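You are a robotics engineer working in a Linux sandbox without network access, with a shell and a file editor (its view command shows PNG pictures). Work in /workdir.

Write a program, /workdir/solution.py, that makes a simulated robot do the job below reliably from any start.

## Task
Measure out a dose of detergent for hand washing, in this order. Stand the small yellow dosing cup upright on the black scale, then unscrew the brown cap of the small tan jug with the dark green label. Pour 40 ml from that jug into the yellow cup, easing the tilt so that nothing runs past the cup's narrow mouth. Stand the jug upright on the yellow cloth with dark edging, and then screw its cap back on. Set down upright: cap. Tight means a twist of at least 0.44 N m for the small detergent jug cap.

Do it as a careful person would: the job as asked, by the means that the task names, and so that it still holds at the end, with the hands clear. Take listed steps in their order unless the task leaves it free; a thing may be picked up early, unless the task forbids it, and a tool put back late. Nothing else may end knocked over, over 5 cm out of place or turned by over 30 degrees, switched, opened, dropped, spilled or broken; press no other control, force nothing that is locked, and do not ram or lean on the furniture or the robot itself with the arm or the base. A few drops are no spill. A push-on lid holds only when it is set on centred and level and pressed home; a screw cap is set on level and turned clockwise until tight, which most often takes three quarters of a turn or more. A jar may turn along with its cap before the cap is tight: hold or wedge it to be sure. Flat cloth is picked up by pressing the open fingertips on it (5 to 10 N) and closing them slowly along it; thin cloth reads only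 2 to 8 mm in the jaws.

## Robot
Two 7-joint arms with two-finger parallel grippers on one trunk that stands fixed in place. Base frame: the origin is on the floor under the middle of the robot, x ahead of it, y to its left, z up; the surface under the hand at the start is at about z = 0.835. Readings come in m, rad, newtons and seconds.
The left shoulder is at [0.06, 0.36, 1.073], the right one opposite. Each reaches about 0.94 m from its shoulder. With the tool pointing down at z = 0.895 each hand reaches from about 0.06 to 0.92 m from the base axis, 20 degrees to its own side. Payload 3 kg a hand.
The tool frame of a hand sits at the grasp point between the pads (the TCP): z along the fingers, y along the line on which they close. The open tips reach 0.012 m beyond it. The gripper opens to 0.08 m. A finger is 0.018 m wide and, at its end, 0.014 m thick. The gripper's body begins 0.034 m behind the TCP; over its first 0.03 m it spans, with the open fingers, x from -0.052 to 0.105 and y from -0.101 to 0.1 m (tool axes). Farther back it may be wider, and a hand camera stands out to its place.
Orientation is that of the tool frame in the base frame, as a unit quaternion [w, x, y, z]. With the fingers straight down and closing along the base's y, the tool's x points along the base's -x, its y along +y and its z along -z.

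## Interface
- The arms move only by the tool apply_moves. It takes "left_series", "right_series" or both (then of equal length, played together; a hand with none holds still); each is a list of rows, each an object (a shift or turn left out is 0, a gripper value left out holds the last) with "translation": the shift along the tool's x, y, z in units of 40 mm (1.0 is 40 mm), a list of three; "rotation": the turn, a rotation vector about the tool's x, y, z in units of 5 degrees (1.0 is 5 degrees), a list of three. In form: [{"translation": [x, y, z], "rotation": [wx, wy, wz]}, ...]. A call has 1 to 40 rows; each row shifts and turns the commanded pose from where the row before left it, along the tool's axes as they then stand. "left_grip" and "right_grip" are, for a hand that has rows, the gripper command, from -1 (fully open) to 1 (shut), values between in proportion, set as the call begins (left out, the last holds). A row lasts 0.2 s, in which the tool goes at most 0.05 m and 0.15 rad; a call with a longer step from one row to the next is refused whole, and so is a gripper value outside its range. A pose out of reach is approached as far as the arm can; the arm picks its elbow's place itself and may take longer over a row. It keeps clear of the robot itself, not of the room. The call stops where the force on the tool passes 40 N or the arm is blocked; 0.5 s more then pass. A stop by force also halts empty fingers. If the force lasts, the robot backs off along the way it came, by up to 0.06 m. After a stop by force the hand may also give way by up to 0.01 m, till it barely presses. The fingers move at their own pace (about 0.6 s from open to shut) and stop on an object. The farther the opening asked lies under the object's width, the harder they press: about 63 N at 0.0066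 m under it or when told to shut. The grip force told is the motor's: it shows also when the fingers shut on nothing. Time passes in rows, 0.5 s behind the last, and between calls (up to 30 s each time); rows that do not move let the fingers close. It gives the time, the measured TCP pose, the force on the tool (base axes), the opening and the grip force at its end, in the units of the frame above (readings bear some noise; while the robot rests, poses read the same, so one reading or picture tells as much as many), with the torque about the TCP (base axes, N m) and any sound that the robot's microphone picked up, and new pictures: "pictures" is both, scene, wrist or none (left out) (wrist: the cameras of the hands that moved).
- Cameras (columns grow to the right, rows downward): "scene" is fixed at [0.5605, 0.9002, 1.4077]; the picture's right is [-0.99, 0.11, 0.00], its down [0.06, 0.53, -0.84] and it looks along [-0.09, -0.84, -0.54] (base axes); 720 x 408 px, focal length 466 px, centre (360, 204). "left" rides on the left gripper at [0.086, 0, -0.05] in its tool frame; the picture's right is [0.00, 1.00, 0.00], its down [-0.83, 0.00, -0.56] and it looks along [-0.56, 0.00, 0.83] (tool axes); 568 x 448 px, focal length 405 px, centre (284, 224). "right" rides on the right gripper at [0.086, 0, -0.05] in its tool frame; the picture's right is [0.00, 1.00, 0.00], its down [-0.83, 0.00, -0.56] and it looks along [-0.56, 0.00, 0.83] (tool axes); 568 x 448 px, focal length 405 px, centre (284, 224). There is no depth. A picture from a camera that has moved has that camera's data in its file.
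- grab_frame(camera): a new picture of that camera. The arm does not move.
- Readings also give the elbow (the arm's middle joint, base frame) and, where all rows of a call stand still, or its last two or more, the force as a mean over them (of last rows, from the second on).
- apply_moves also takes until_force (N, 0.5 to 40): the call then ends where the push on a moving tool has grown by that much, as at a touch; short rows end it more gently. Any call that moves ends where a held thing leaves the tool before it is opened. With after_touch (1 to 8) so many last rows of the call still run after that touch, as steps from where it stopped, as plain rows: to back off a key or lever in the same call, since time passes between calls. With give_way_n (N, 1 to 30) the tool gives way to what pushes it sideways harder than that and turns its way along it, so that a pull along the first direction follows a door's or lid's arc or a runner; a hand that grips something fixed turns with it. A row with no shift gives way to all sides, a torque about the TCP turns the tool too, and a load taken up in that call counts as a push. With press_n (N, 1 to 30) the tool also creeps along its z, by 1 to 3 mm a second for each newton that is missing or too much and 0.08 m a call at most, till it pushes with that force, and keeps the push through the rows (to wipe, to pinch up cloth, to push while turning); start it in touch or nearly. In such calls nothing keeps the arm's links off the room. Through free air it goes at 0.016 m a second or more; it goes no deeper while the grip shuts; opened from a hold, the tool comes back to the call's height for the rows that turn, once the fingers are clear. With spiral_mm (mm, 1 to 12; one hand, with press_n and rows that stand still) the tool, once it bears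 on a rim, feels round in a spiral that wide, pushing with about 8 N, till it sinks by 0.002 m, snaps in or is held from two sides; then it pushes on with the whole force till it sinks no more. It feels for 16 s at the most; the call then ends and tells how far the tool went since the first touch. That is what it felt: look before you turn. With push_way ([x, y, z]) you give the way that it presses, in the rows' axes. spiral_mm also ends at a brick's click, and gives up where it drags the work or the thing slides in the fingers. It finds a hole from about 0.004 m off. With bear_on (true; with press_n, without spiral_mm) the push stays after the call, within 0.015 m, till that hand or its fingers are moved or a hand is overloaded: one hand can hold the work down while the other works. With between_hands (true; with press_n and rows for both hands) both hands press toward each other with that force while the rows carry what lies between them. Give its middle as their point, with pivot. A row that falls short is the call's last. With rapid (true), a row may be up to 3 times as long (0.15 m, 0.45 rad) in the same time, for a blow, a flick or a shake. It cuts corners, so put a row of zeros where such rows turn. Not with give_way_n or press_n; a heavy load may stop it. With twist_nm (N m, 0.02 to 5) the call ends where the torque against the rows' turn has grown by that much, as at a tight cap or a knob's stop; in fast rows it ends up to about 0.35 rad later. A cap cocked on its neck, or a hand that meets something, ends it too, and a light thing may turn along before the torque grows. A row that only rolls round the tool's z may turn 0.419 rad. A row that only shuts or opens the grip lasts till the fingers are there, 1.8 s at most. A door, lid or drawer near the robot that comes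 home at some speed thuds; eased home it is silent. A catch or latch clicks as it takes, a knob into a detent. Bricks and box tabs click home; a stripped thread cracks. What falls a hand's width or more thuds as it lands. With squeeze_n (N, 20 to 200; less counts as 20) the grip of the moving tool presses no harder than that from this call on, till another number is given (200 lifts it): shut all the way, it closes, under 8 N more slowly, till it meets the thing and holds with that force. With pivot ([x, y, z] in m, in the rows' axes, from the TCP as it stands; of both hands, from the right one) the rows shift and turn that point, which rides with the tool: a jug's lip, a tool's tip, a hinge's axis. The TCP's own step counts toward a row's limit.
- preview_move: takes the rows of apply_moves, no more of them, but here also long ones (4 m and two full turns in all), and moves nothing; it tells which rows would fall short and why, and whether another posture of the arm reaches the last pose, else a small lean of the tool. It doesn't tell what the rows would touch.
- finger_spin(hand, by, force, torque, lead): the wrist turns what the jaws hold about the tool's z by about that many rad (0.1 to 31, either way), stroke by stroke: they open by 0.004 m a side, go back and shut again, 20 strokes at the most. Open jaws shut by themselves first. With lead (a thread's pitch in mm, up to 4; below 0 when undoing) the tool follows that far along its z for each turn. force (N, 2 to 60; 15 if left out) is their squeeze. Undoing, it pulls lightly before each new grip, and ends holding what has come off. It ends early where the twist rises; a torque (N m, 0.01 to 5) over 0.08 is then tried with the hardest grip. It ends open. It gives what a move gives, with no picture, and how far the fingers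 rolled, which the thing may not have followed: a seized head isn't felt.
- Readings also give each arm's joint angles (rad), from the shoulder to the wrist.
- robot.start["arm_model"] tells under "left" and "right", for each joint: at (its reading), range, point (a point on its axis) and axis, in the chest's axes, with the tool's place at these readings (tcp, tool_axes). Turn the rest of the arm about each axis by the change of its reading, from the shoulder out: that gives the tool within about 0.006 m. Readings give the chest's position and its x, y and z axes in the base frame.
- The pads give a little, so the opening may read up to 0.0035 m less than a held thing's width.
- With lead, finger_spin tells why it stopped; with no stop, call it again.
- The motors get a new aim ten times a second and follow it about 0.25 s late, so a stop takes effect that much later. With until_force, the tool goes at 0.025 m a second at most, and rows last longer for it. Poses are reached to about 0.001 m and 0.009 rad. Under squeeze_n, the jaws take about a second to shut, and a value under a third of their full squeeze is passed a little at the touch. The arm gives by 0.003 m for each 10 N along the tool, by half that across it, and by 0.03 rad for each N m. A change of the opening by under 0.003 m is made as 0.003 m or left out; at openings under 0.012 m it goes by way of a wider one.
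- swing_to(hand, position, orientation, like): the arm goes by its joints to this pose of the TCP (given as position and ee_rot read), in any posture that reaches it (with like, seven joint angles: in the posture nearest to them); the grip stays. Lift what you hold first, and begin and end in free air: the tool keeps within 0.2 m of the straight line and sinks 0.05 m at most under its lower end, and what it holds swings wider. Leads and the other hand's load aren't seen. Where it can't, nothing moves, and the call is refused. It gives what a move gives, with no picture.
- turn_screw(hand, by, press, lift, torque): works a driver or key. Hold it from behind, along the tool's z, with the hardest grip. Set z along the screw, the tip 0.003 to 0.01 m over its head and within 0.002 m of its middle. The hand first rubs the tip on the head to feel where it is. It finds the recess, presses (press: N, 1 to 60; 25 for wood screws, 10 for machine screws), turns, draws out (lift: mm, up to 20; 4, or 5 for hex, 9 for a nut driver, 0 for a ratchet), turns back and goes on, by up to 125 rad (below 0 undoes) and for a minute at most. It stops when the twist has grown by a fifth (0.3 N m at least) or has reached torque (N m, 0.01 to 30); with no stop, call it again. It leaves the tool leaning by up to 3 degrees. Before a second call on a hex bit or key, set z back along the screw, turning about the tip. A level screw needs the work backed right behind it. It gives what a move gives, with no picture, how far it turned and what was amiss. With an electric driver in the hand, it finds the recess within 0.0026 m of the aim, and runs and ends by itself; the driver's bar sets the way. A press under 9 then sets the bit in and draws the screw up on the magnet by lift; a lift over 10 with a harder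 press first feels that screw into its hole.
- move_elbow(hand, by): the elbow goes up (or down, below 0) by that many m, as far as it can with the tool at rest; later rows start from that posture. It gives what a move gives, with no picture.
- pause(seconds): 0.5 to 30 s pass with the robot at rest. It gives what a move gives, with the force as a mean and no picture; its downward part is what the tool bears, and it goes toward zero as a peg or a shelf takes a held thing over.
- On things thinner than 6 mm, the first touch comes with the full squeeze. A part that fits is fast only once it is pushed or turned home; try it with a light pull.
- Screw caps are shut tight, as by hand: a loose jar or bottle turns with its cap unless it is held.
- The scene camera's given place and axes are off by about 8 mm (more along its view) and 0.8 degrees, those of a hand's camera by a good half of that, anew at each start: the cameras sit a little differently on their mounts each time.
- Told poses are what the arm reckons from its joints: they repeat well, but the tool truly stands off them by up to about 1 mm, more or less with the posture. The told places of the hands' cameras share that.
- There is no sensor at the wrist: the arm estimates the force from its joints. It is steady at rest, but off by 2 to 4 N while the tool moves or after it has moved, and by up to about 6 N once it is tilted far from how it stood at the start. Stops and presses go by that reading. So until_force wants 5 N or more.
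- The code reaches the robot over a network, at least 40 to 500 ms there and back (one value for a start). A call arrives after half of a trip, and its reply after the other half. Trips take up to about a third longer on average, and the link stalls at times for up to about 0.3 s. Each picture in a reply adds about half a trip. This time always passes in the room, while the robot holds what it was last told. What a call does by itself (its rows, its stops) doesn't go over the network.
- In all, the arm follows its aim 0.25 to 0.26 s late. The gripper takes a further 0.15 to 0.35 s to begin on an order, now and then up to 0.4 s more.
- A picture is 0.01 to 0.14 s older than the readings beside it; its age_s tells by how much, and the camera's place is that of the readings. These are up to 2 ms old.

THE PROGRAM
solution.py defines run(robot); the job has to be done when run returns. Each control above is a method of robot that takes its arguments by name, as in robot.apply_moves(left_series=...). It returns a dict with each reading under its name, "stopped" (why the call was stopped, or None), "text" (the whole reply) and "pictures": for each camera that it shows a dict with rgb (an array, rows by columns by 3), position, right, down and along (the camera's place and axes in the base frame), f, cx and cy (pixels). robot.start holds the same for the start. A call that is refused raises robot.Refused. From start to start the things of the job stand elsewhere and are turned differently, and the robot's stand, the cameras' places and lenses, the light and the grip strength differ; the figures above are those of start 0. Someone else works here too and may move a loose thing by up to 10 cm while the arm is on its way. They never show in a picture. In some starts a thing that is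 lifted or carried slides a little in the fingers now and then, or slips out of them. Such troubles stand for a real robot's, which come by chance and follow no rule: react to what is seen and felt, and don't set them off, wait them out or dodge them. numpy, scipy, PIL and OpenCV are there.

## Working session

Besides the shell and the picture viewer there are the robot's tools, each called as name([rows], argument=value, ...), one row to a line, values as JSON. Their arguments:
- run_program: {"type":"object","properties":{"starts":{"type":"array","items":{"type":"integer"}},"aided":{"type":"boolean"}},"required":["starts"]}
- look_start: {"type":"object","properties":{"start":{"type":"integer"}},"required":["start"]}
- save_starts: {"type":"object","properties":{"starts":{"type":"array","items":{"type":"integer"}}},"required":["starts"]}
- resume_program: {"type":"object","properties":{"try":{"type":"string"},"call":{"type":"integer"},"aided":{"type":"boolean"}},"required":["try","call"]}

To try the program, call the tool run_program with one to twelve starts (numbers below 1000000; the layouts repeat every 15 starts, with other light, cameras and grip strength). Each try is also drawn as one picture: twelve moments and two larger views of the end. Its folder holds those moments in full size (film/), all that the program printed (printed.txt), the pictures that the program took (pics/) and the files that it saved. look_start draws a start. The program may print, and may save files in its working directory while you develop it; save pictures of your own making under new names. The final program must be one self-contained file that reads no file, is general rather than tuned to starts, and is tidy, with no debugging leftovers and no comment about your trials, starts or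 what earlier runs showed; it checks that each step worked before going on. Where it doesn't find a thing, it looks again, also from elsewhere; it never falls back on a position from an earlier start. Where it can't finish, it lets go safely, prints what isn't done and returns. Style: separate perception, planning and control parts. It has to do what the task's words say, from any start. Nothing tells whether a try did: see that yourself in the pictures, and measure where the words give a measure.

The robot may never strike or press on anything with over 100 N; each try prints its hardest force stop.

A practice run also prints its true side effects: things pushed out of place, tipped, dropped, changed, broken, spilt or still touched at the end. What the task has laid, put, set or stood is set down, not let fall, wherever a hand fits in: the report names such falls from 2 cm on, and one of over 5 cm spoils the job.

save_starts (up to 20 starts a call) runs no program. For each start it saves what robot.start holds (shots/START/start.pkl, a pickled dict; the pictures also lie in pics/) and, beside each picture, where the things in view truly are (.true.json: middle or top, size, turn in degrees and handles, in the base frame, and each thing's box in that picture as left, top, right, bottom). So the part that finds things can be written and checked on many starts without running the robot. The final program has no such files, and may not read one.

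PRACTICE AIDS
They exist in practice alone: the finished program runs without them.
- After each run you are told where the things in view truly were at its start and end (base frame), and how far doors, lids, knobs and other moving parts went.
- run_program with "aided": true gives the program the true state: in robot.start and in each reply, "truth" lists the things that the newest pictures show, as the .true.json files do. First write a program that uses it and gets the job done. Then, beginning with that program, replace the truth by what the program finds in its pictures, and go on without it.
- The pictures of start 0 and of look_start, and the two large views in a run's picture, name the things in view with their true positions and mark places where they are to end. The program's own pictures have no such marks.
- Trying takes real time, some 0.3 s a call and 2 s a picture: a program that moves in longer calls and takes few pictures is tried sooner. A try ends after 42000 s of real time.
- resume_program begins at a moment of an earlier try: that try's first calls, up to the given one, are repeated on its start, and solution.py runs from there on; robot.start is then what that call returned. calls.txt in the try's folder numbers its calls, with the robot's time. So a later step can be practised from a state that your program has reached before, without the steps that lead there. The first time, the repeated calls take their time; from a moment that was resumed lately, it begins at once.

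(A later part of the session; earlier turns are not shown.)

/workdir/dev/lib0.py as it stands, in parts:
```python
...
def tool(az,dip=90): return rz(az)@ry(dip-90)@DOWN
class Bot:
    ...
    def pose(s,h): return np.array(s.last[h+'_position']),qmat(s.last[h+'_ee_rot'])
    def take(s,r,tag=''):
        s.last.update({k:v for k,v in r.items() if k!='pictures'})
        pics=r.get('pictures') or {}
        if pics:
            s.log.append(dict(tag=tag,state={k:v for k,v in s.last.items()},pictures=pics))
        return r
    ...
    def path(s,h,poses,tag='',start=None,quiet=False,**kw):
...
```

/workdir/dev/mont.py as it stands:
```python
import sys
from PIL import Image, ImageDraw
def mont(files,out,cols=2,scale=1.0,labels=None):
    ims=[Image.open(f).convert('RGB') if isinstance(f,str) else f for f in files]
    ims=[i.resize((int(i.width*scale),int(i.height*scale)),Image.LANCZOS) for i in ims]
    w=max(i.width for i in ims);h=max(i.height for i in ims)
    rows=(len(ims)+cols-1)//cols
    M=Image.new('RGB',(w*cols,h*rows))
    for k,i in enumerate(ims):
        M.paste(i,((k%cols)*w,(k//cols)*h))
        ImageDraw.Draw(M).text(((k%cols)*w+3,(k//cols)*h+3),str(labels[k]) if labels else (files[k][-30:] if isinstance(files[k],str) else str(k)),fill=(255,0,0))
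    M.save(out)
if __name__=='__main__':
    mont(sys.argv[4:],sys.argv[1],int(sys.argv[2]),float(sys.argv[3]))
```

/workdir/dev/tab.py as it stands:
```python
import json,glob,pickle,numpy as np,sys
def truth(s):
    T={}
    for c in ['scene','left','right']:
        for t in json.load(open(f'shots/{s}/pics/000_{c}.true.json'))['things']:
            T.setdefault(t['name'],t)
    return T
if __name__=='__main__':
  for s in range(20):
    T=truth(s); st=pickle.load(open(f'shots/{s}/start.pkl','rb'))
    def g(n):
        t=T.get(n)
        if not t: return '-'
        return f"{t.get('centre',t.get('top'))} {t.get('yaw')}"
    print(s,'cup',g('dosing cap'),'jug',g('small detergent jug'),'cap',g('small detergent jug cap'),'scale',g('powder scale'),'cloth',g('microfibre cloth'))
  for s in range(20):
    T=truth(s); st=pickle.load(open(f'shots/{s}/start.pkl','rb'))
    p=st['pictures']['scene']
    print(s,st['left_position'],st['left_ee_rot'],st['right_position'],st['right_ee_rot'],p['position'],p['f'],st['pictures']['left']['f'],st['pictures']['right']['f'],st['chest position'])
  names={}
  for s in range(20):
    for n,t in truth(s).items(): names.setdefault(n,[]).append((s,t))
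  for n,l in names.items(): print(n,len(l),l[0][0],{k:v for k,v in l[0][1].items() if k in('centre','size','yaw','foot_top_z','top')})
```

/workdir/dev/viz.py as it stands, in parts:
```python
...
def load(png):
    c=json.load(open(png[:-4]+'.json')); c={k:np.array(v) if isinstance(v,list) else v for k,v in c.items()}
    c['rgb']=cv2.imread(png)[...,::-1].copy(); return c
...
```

View /workdir/view/a.png

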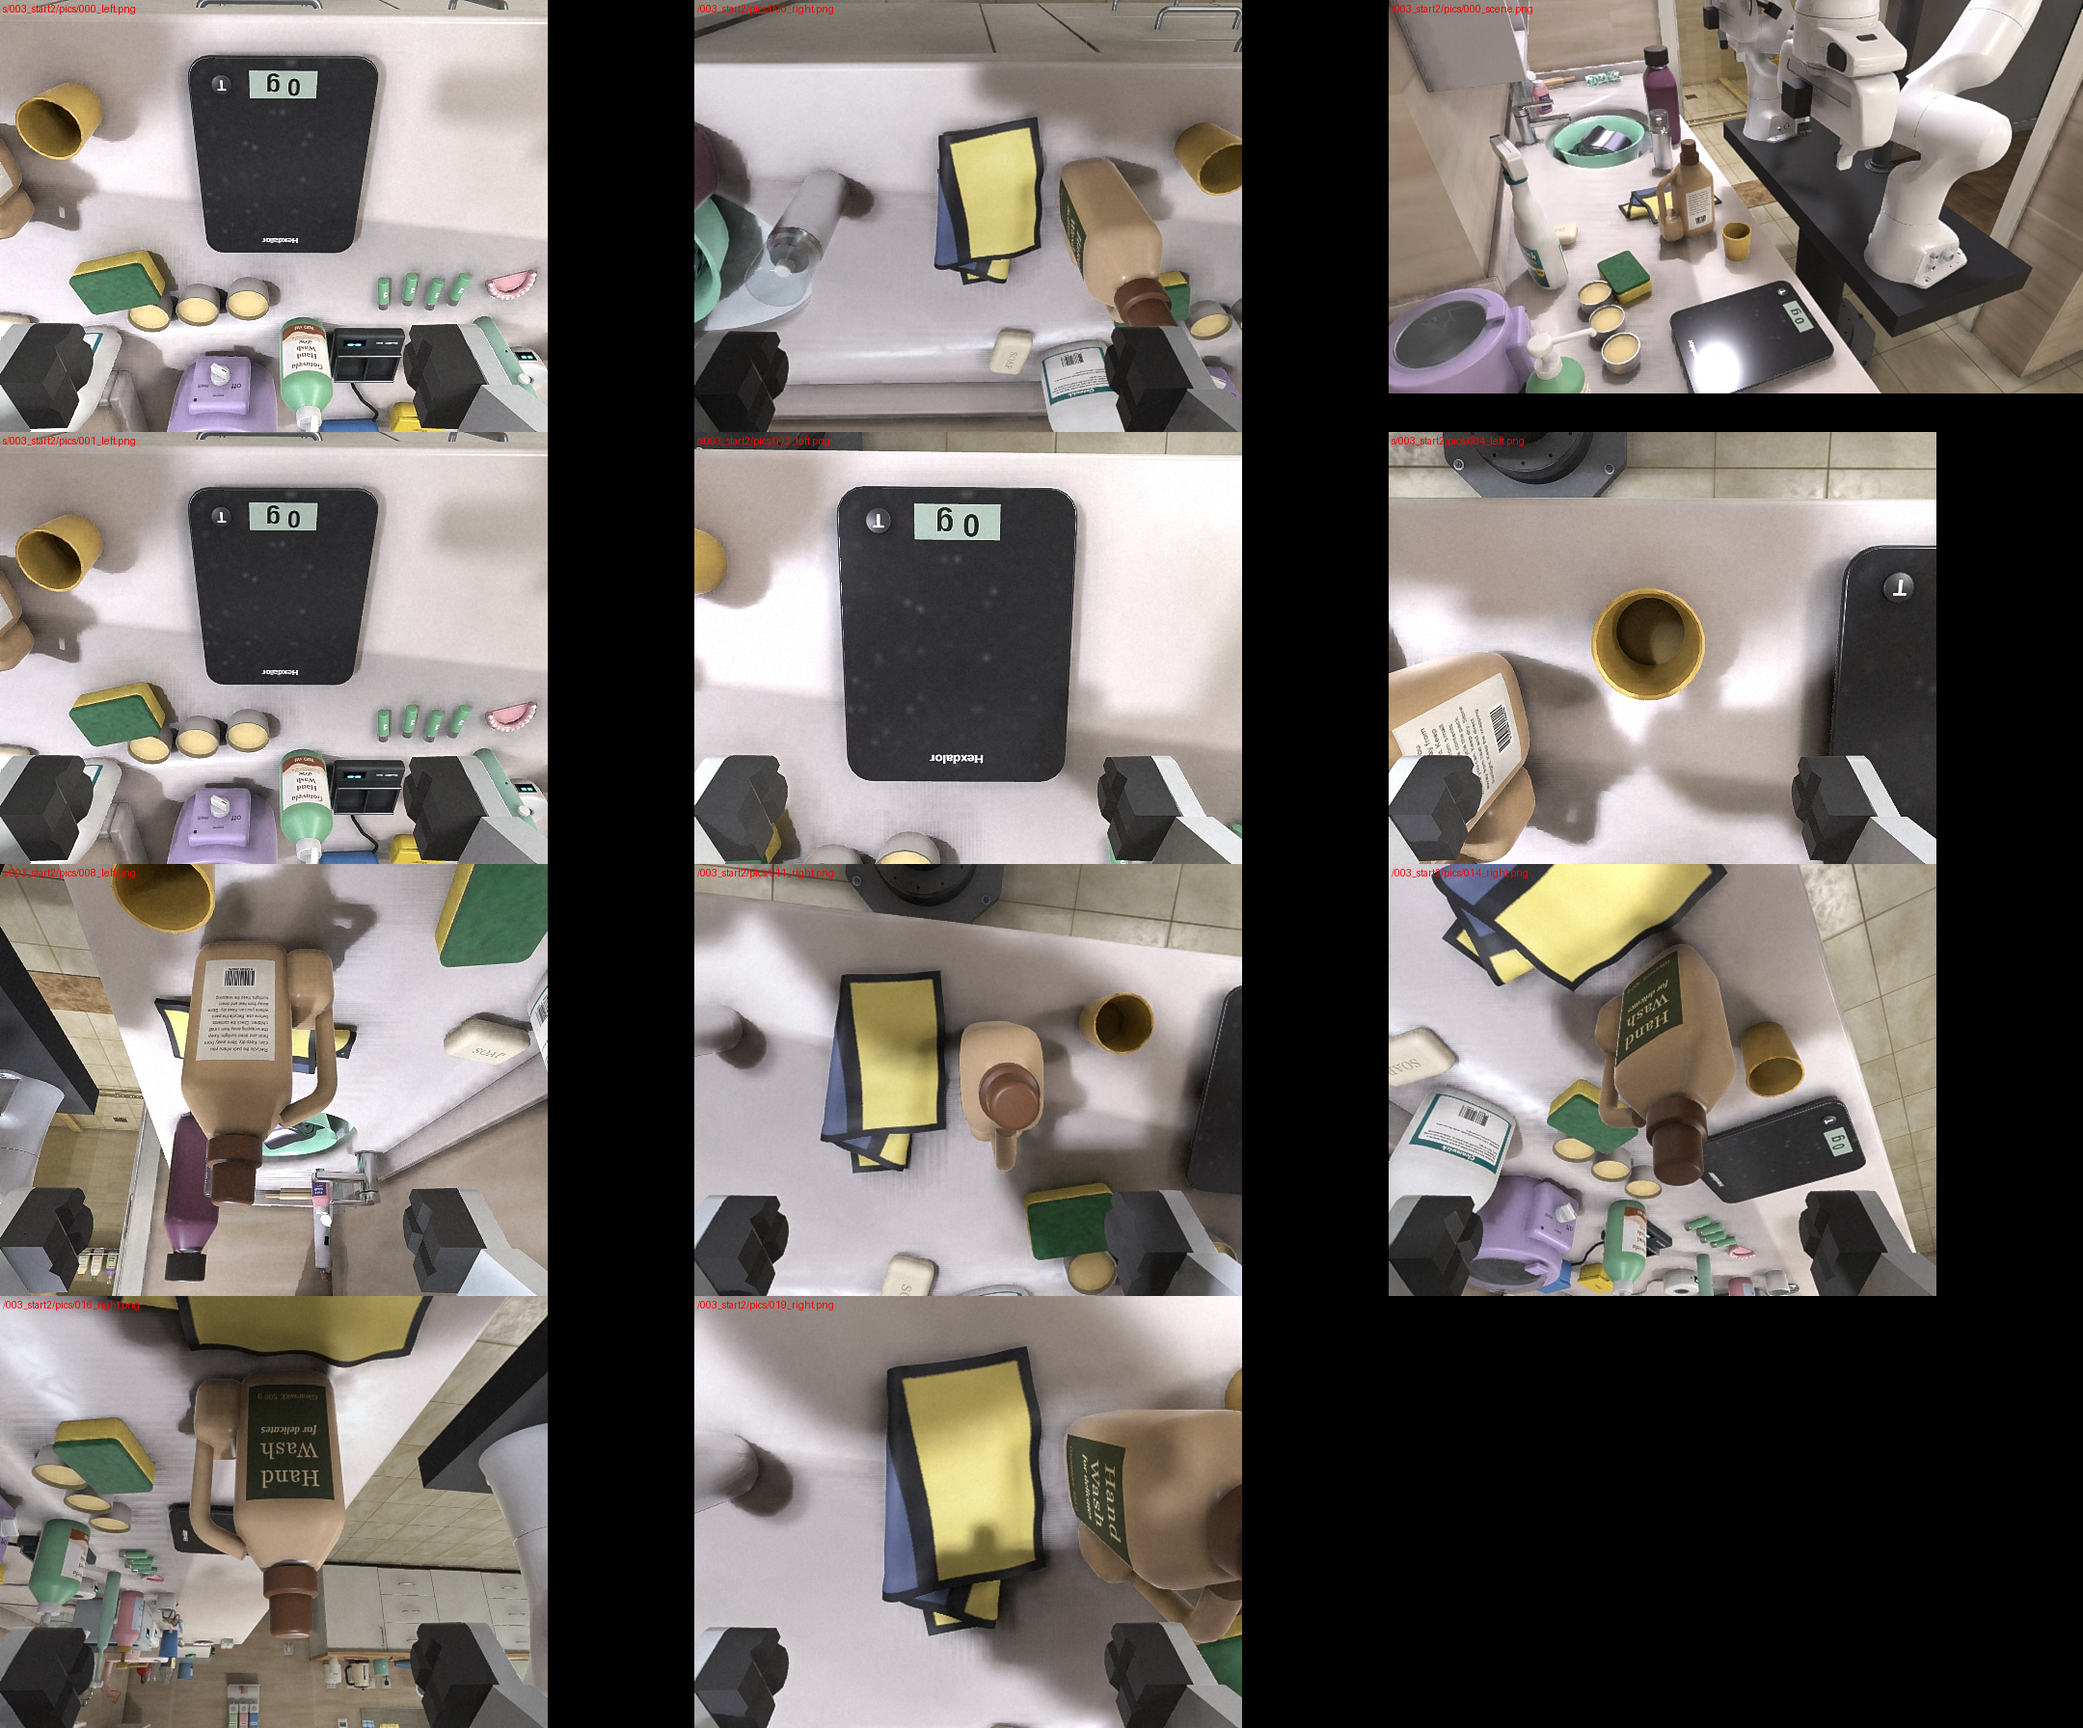

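```bash
cd /workdir; cat > /tmp/t.py <<'E'
import sys; sys.path.insert(0,'dev')
from tab import *
for s in range(15):
    T=truth(s); st=pickle.load(open(f'shots/{s}/start.pkl','rb'))
    sc=np.array(T['powder scale']['centre']); cup=np.array(T['dosing cap']['centre']); cap=np.array(T['small detergent jug cap']['centre']) if 'small detergent jug cap' in T else sc*np.nan
    y=T['small detergent jug']['yaw']
    d=cup-cap
    print(s,sc[:2],'cup',np.round(cup-sc,3)[:2],'cap',np.round(cap-sc,3)[:2],'yaw',y,'dist %.3f dir %.0f'%(np.hypot(*d[:2]),np.degrees(np.arctan2(d[1],d[0]))),'L',np.round(st['left_position'],2),'R',np.round(st['right_position'],2),'f',st['pictures']['left']['f'],st['pictures']['right']['f'], st['left_ee_rot'])
T=truth(2)
for n,t in T.items(): print(n,{k:v for k,v in t.items() if k not in('name','box')})
E
python3 /tmp/t.py; cat runs/008_start5/printed.txt | grep truth | cut -c1-260; ls -la --time-style=full-iso runs/004_start5 | head -20; cat runs/004_start5/calls.txt | tail -5
```

```text
0 [0.53 0.4 ] cup [ 0.04  -0.127] cap [ 0.143 -0.311] yaw 173.0 dist 0.211 dir 119 L [0.5  0.47 1.16] R [ 0.61 -0.05  1.2 ] f 405.4 405.4 [0.0, 0.001, 1.0, 0.0]
1 [0.48 0.45] cup [ 0.014 -0.147] cap [-0.014 -0.25 ] yaw -164.0 dist 0.107 dir 75 L [0.4  0.57 1.13] R [0.48 0.08 1.22] f 405.4 405.4 [0.0, 0.0, 1.0, 0.0]
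2 [0.48 0.5 ] cup [-0.058 -0.198] cap [-0.006 -0.308] yaw 9.0 dist 0.122 dir 115 L [0.37 0.48 1.16] R [0.33 0.05 1.16] f 405.4 405.4 [0.0, 0.0, 1.0, 0.0]
3 [0.58 0.45] cup [ 0.061 -0.193] cap [-0.058 -0.311] yaw 10.0 dist 0.168 dir 45 L [0.47 0.49 1.17] R [ 0.55 -0.05  1.2 ] f 405.4 405.4 [0.0, 0.001, 1.0, 0.0]
4 [0.48 0.45] cup [ 0.052 -0.149] cap [-0.048 -0.297] yaw -164.0 dist 0.179 dir 56 L [0.47 0.5  1.23] R [ 0.6  -0.03  1.21] f 405.4 405.4 [0.0, 0.001, 1.0, 0.0]
5 [0.53 0.45] cup [ 0.065 -0.145] cap [-0.025 -0.264] yaw -172.0 dist 0.149 dir 53 L [0.45 0.39 1.19] R [ 0.48 -0.02  1.21] f 405.4 405.4 [0.0, 0.0, 1.0, 0.0]
6 [0.53 0.4 ] cup [ 0.035 -0.162] cap [-0.01 -0.29] yaw -150.0 dist 0.136 dir 71 L [0.42 0.32 1.21] R [ 0.55 -0.08  1.22] f 405.4 405.4 [0.0, 0.0, 1.0, 0.0]
7 [0.53 0.45] cup [-0.063 -0.15 ] cap [-0.022 -0.257] yaw -141.0 dist 0.115 dir 111 L [0.41 0.5  1.14] R [0.33 0.04 1.14] f 405.4 405.4 [0.0, -0.001, 1.0, 0.0]
8 [0.58 0.45] cup [-0.09  -0.195] cap [-0.07  -0.308] yaw 175.0 dist 0.115 dir 100 L [0.49 0.41 1.18] R [ 0.48 -0.04  1.21] f 405.4 405.4 [0.0, 0.001, 1.0, 0.0]
9 [0.53 0.45] cup [-0.109 -0.14 ] cap [-0.063 -0.274] yaw -78.0 dist 0.142 dir 109 L [0.4  0.45 1.16] R [0.48 0.04 1.23] f 405.4 405.4 [0.0, 0.001, 1.0, 0.0]
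10 [0.53 0.5 ] cup [ 0.066 -0.158] cap [-0.075 -0.241] yaw -83.0 dist 0.164 dir 30 L [0.48 0.49 1.15] R [0.55 0.02 1.15] f 405.4 405.4 [0.0, 0.0, 1.0, 0.001]
11 [0.53 0.45] cup [-0.087 -0.136] cap [ 0.169 -0.347] yaw -88.0 dist 0.332 dir 141 L [0.44 0.43 1.22] R [ 0.56 -0.06  1.24] f 405.4 405.4 [-0.001, 0.002, 1.0, 0.0]
12 [0.53 0.45] cup [-0.072 -0.166] cap [-0.062 -0.29 ] yaw 3.0 dist 0.124 dir 95 L [0.45 0.49 1.14] R [0.48 0.01 1.21] f 405.4 405.4 [0.001, 0.0, 1.0, 0.0]
13 [0.53 0.4 ] cup [-0.106 -0.165] cap [-0.116 -0.267] yaw -2.0 dist 0.102 dir 84 L [0.5  0.48 1.17] R [ 0.59 -0.07  1.21] f 405.4 405.4 [-0.001, 0.001, 1.0, 0.0]
14 [0.53 0.5 ] cup [ 0.033 -0.189] cap [-0.093 -0.313] yaw 36.0 dist 0.177 dir 45 L [0.32 0.44 1.18] R [ 0.57 -0.02  1.19] f 405.4 405.4 [0.0, 0.0, 1.0, 0.0]
dosing cap {'centre': [0.422, 0.302, 0.864], 'size': [0.056, 0.053, 0.057], 'yaw': -6.0, 'tilt': 0, 'foot_top_z': [0.835, 0.892]}
powder scale pan {'top': [0.498, 0.5, 0.853], 'size': [0.146, 0.14], 'yaw': -90.0}
small detergent jug {'centre': [0.492, 0.195, 0.923], 'size': [0.117, 0.062, 0.176], 'yaw': 9.0, 'tilt': 0, 'foot_top_z': [0.835, 1.011], 'handles': [[0.54, 0.203, 0.924]]}
microfibre cloth {'centre': [0.501, 0.08, 0.844], 'corners': [[0.615, 0.056, 0.841], [0.555, 0.151, 0.839], [0.391, 0.13, 0.838], [0.408, 0.036, 0.842]], 'top_z': 0.856, 'own_corners': [[0.449, 0.029, 0.838], [0.615, 0.056, 0.841], [0.555, 0.151, 0.839], [0.391, 0.13, 0.838]], 'lies_open': 0.45}
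small detergent jug cap {'centre': [0.474, 0.192, 1.019], 'size': [0.038, 0.036, 0.042], 'yaw': 9.0, 'tilt': 0, 'foot_top_z': [0.998, 1.04]}
spray can cap {'centre': [0.472, -0.092, 0.968], 'size': [0.049, 0.047, 0.042], 'yaw': 70.0, 'tilt': 0, 'foot_top_z': [0.947, 0.989]}
face mist nozzle {'centre': [0.472, -0.092, 0.964], 'handles': [[0.472, -0.092, 0.97]], 'moves': 'slides', 'axis': [0.0, 0.0, -1.0], 'now': -0.0, 'shut_open': [0.0, 0.004]}
powder scale tare button {'centre': [0.394, 0.445, 0.854], 'handles': [[0.394, 0.445, 0.856]], 'moves': 'slides', 'axis': [0.0, 0.0, -1.0], 'now': -0.0, 'shut_open': [0.0, 0.002]}
powder scale {'centre': [0.48, 0.5, 0.844], 'size': [0.17, 0.22, 0.018], 'yaw': -90.0, 'tilt': 0, 'foot_top_z': [0.835, 0.853]}
spray can {'centre': [0.472, -0.092, 0.895], 'size': [0.049, 0.049, 0.119], 'yaw': 70.0, 'tilt': 0, 'foot_top_z': [0.835, 0.954]}
detergent jug cap {'centre': [0.427, -0.262, 1.076], 'size': [0.064, 0.064, 0.04], 'yaw': -97.0, 'tilt': 0, 'foot_top_z': [1.056, 1.096]}
hand wash bottle pump {'centre': [0.74, 0.535, 0.996], 'handles': [[0.75, 0.535, 1.005]], 'moves': 'slides', 'axis': [0.0, 0.0, -1.0], 'now': -0.0, 'shut_open': [0.0, 0.013]}
wax tin {'centre': [0.67, 0.46, 0.848], 'size': [0.056, 0.056, 0.026], 'yaw': -90.0, 'tilt': 0, 'foot_top_z': [0.835, 0.861]}
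sponge {'centre': [0.64, 0.3, 0.851], 'corners': [[0.681, 0.264, 0.838], [0.657, 0.351, 0.838], [0.6, 0.335, 0.838], [0.623, 0.249, 0.864]], 'top_z': 0.867}
   truth small detergent jug {'centre': [0.551, 0.035, 0.935], 'yaw': -69.0, 'tilt': 0, 'foot_top_z': [0.847, 1.024]}
   truth microfibre cloth {'centre': [0.551, 0.03, 0.843], 'corners': [[0.665, 0.007, 0.841], [0.604, 0.101, 0.839], [0.441, 0.08, 0.838], [0.458, -0.015, 0.843]], 'top_z': 0.854, 'own_corners': [[0.499, -0.021, 0.838], [0.665, 0.007, 0.841], [0.604, 0.101, 0.
   truth small detergent jug {'centre': [0.551, 0.041, 0.935], 'yaw': -69.0, 'tilt': 4, 'foot_top_z': [0.843, 1.027]}
   truth small detergent jug {'centre': [0.551, 0.041, 0.935], 'yaw': -69.0, 'tilt': 4, 'foot_top_z': [0.843, 1.027]}
   truth small detergent jug cap {'centre': [0.544, 0.053, 1.12], 'yaw': 69.0, 'tilt': 1, 'foot_top_z': [1.099, 1.141]}
   truth small detergent jug {'centre': [0.549, 0.04, 0.935], 'yaw': -69.0, 'tilt': 4, 'foot_top_z': [0.844, 1.027]}
   truth small detergent jug cap {'centre': [0.544, 0.052, 1.08], 'yaw': 69.0, 'tilt': 1, 'foot_top_z': [1.058, 1.101]}
   truth small detergent jug {'centre': [0.549, 0.04, 0.935], 'yaw': -69.0, 'tilt': 4, 'foot_top_z': [0.843, 1.026]}
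   truth small detergent jug cap {'centre': [0.544, 0.053, 1.042], 'yaw': 69.0, 'tilt': 1, 'foot_top_z': [1.021, 1.064]}
   truth small detergent jug {'centre': [0.549, 0.04, 0.934], 'yaw': -69.0, 'tilt': 4, 'foot_top_z': [0.842, 1.025]}
   truth small detergent jug cap {'centre': [0.544, 0.053, 1.041], 'yaw': 70.0, 'tilt': 1, 'foot_top_z': [1.02, 1.063]}
   truth small detergent jug {'centre': [0.548, 0.041, 0.934], 'yaw': -69.0, 'tilt': 1, 'foot_top_z': [0.845, 1.024]}
   truth small detergent jug cap {'centre': [0.542, 0.061, 1.03], 'yaw': 132.0, 'tilt': 1, 'foot_top_z': [1.008, 1.051]}
total 17900
drwxr-xr-x  4 agent agent     4096 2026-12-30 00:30:32.072057125 +0000 .
drwxr-xr-x 11 agent agent     4096 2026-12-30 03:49:05.788626676 +0000 ..
-rw-r--r--  1 agent agent      784 1970-01-01 00:00:00.000000000 +0000 calls.txt
drwxr-xr-x  2 agent agent     4096 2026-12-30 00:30:32.064057125 +0000 film
-rw-r--r--  1 agent agent  1480437 1970-01-01 00:00:00.000000000 +0000 film.png
-rw-r--r--  1 agent agent 16807533 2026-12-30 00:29:47.468054993 +0000 log.pkl
drwxr-xr-x  2 agent agent     4096 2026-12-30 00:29:47.443978828 +0000 pics
-rw-r--r--  1 agent agent     7648 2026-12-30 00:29:47.460054992 +0000 printed.txt
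-rw-r--r--  1 agent agent     5916 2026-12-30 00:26:27.631307264 +0000 solution.py
33 56.7 s apply_moves
34 58.3 s apply_moves
35 59.9 s apply_moves
36 84.2 s finger_spin
37 86.4 s apply_moves
```

```bash
cd /workdir; python3 dev/mont.py view/a.png 3 0.9 $(for s in 0 1 3 4 6 7 9 11 13; do echo shots/$s/pics/000_scene.png; done)
```

```text
(no output)
```

View /workdir/view/a.png

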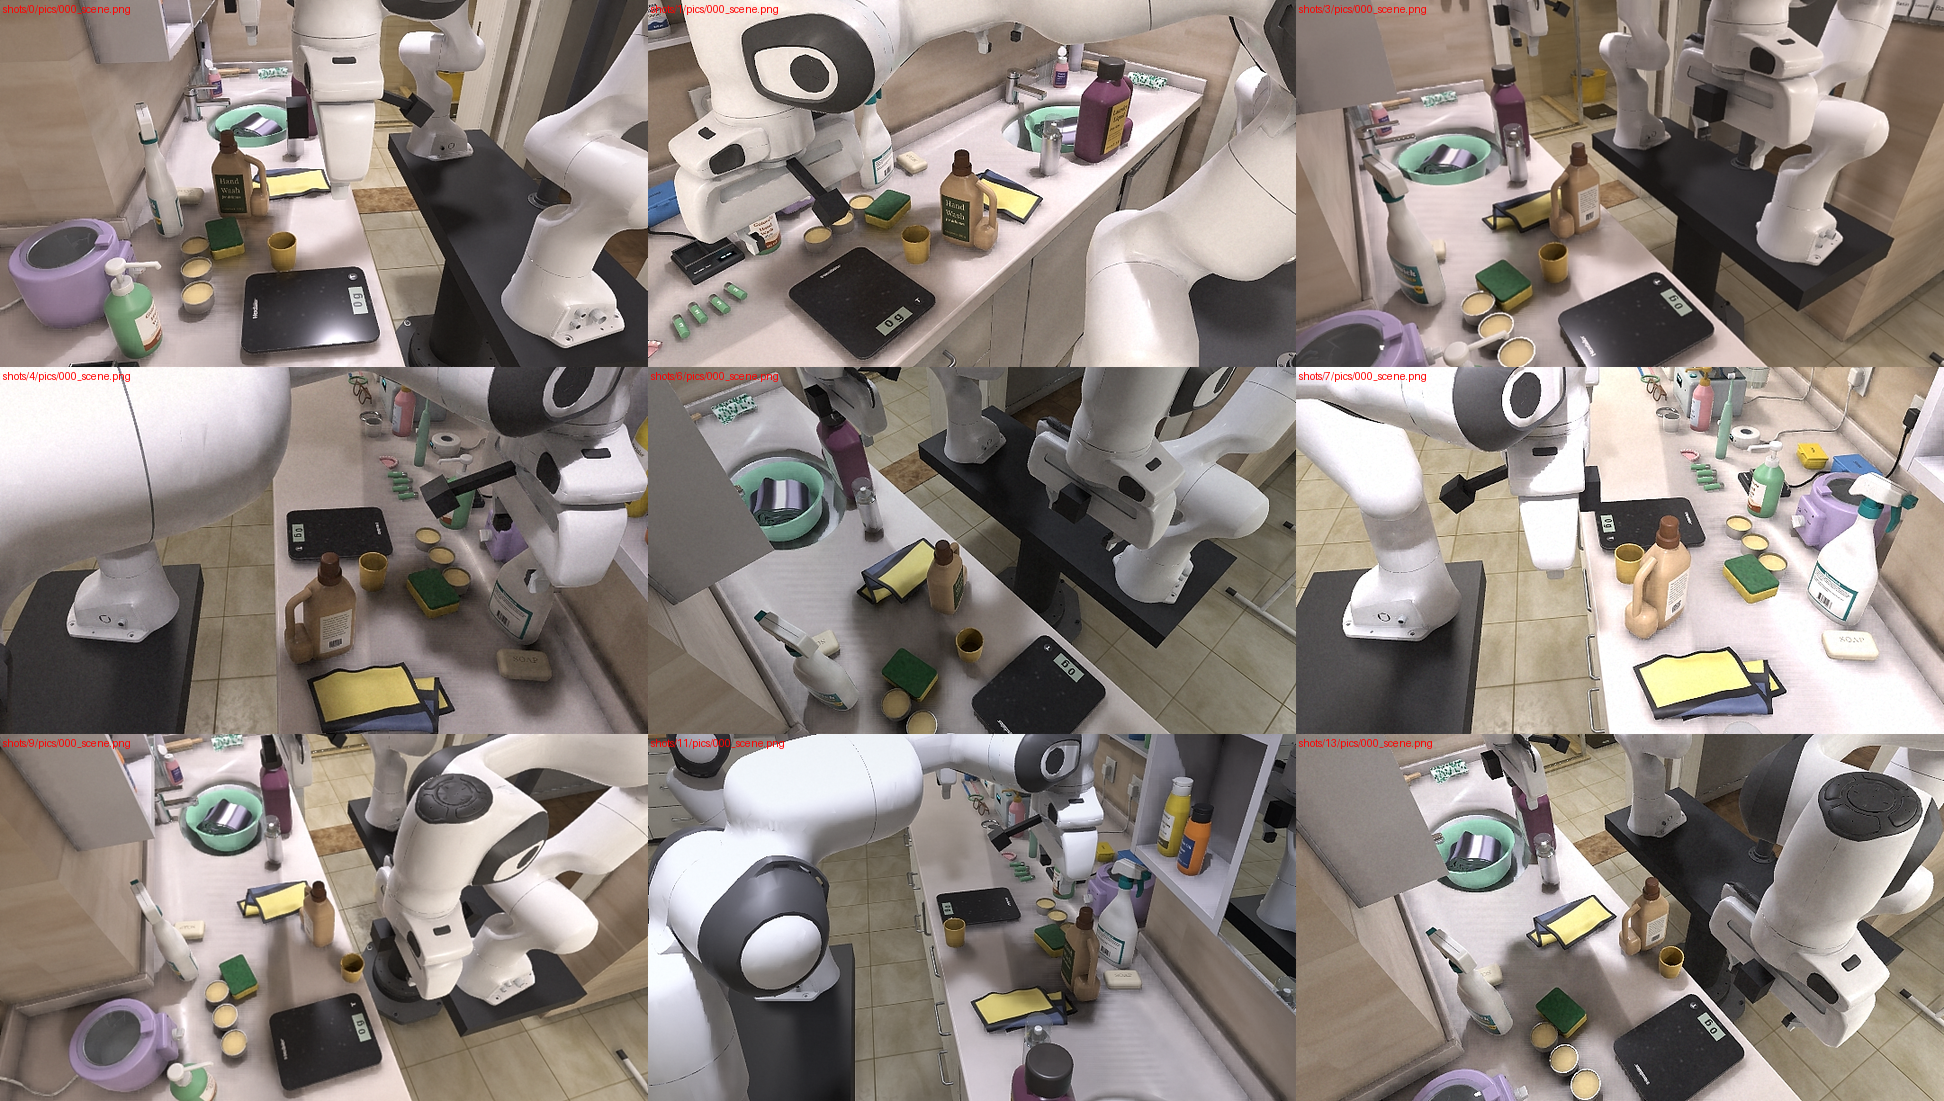

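View /workdir/view/a.png

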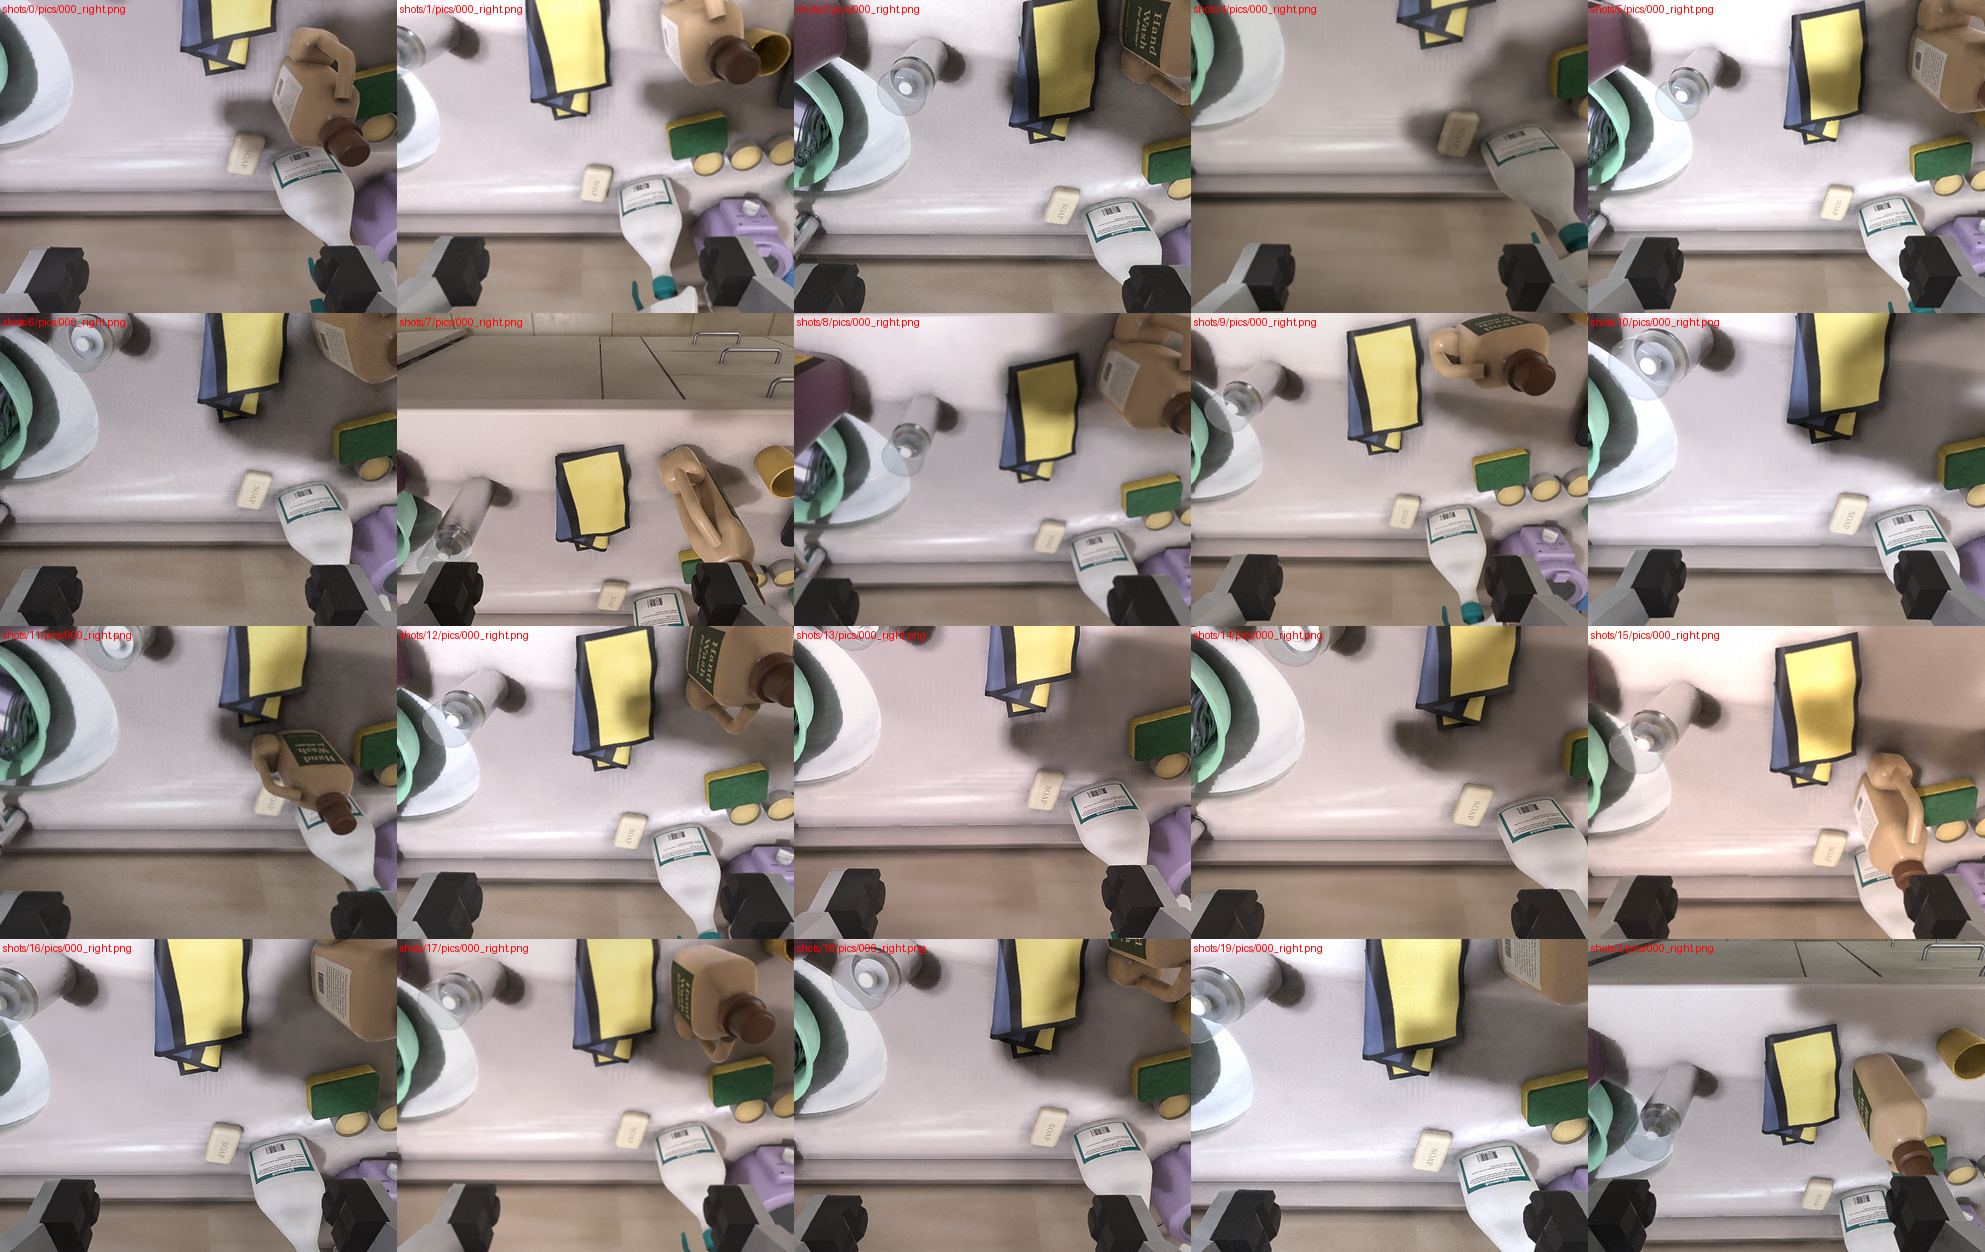

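```bash
cd /workdir; rm dev/col.py; df -h . | tail -1; cat > dev/e8.py <<'E'
def lookpose(target,az,dip,dist):
    R=tool(az,dip); along=R@np.array([-0.5624,0,0.8269])
    return np.asarray(target)-along*dist-R@np.array([0.086,0,-0.05]),R
def run(robot):
    b=Bot(robot); L=[]
    def mv(h,p,R,pic):
        rows=b.rows(h,np.asarray(p),R,0.045,0.14)+[{}]*(1 if pic else 0)
        r=b.take(robot.apply_moves(**{h+'_series':rows},pictures='wrist' if pic else 'none'))
        q,Q=b.pose(h)
        e=np.linalg.norm(q-p)
        if e>0.003 or r['stopped']: print('err',h,p,e,r['stopped'])
        if pic: L.append((h,{k:v for k,v in r.items() if k not in('pictures','text')},{k:v for k,v in r['pictures'][h].items() if k!='rgb'}))
    mv('right',[0.42,-0.2,1.22],tool(0),0)
    for t,az,dip,d in [((.53,.42),0,100,.42),((.53,.32),-35,85,.46),((.55,.25),-65,100,.42),((.55,.22),-10,105,.42),((.53,.36),45,90,.43)]:
        mv('left',*lookpose(np.r_[t,.835],az,dip,d),1)
    mv('left',[0.42,0.58,1.2],tool(0),0)
    for t,az,dip,d in [((.53,.03),-35,95,.43),((.55,.10),0,105,.42),((.53,.20),35,85,.46),((.53,.28),65,100,.42)]:
        mv('right',*lookpose(np.r_[t,.835],az,dip,d),1)
    pickle.dump(L,open('log.pkl','wb'))
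E
cat dev/lib0.py dev/e8.py > solution.py
```

```text
/dev/vda        252G  1.6G   80G   2% /
```

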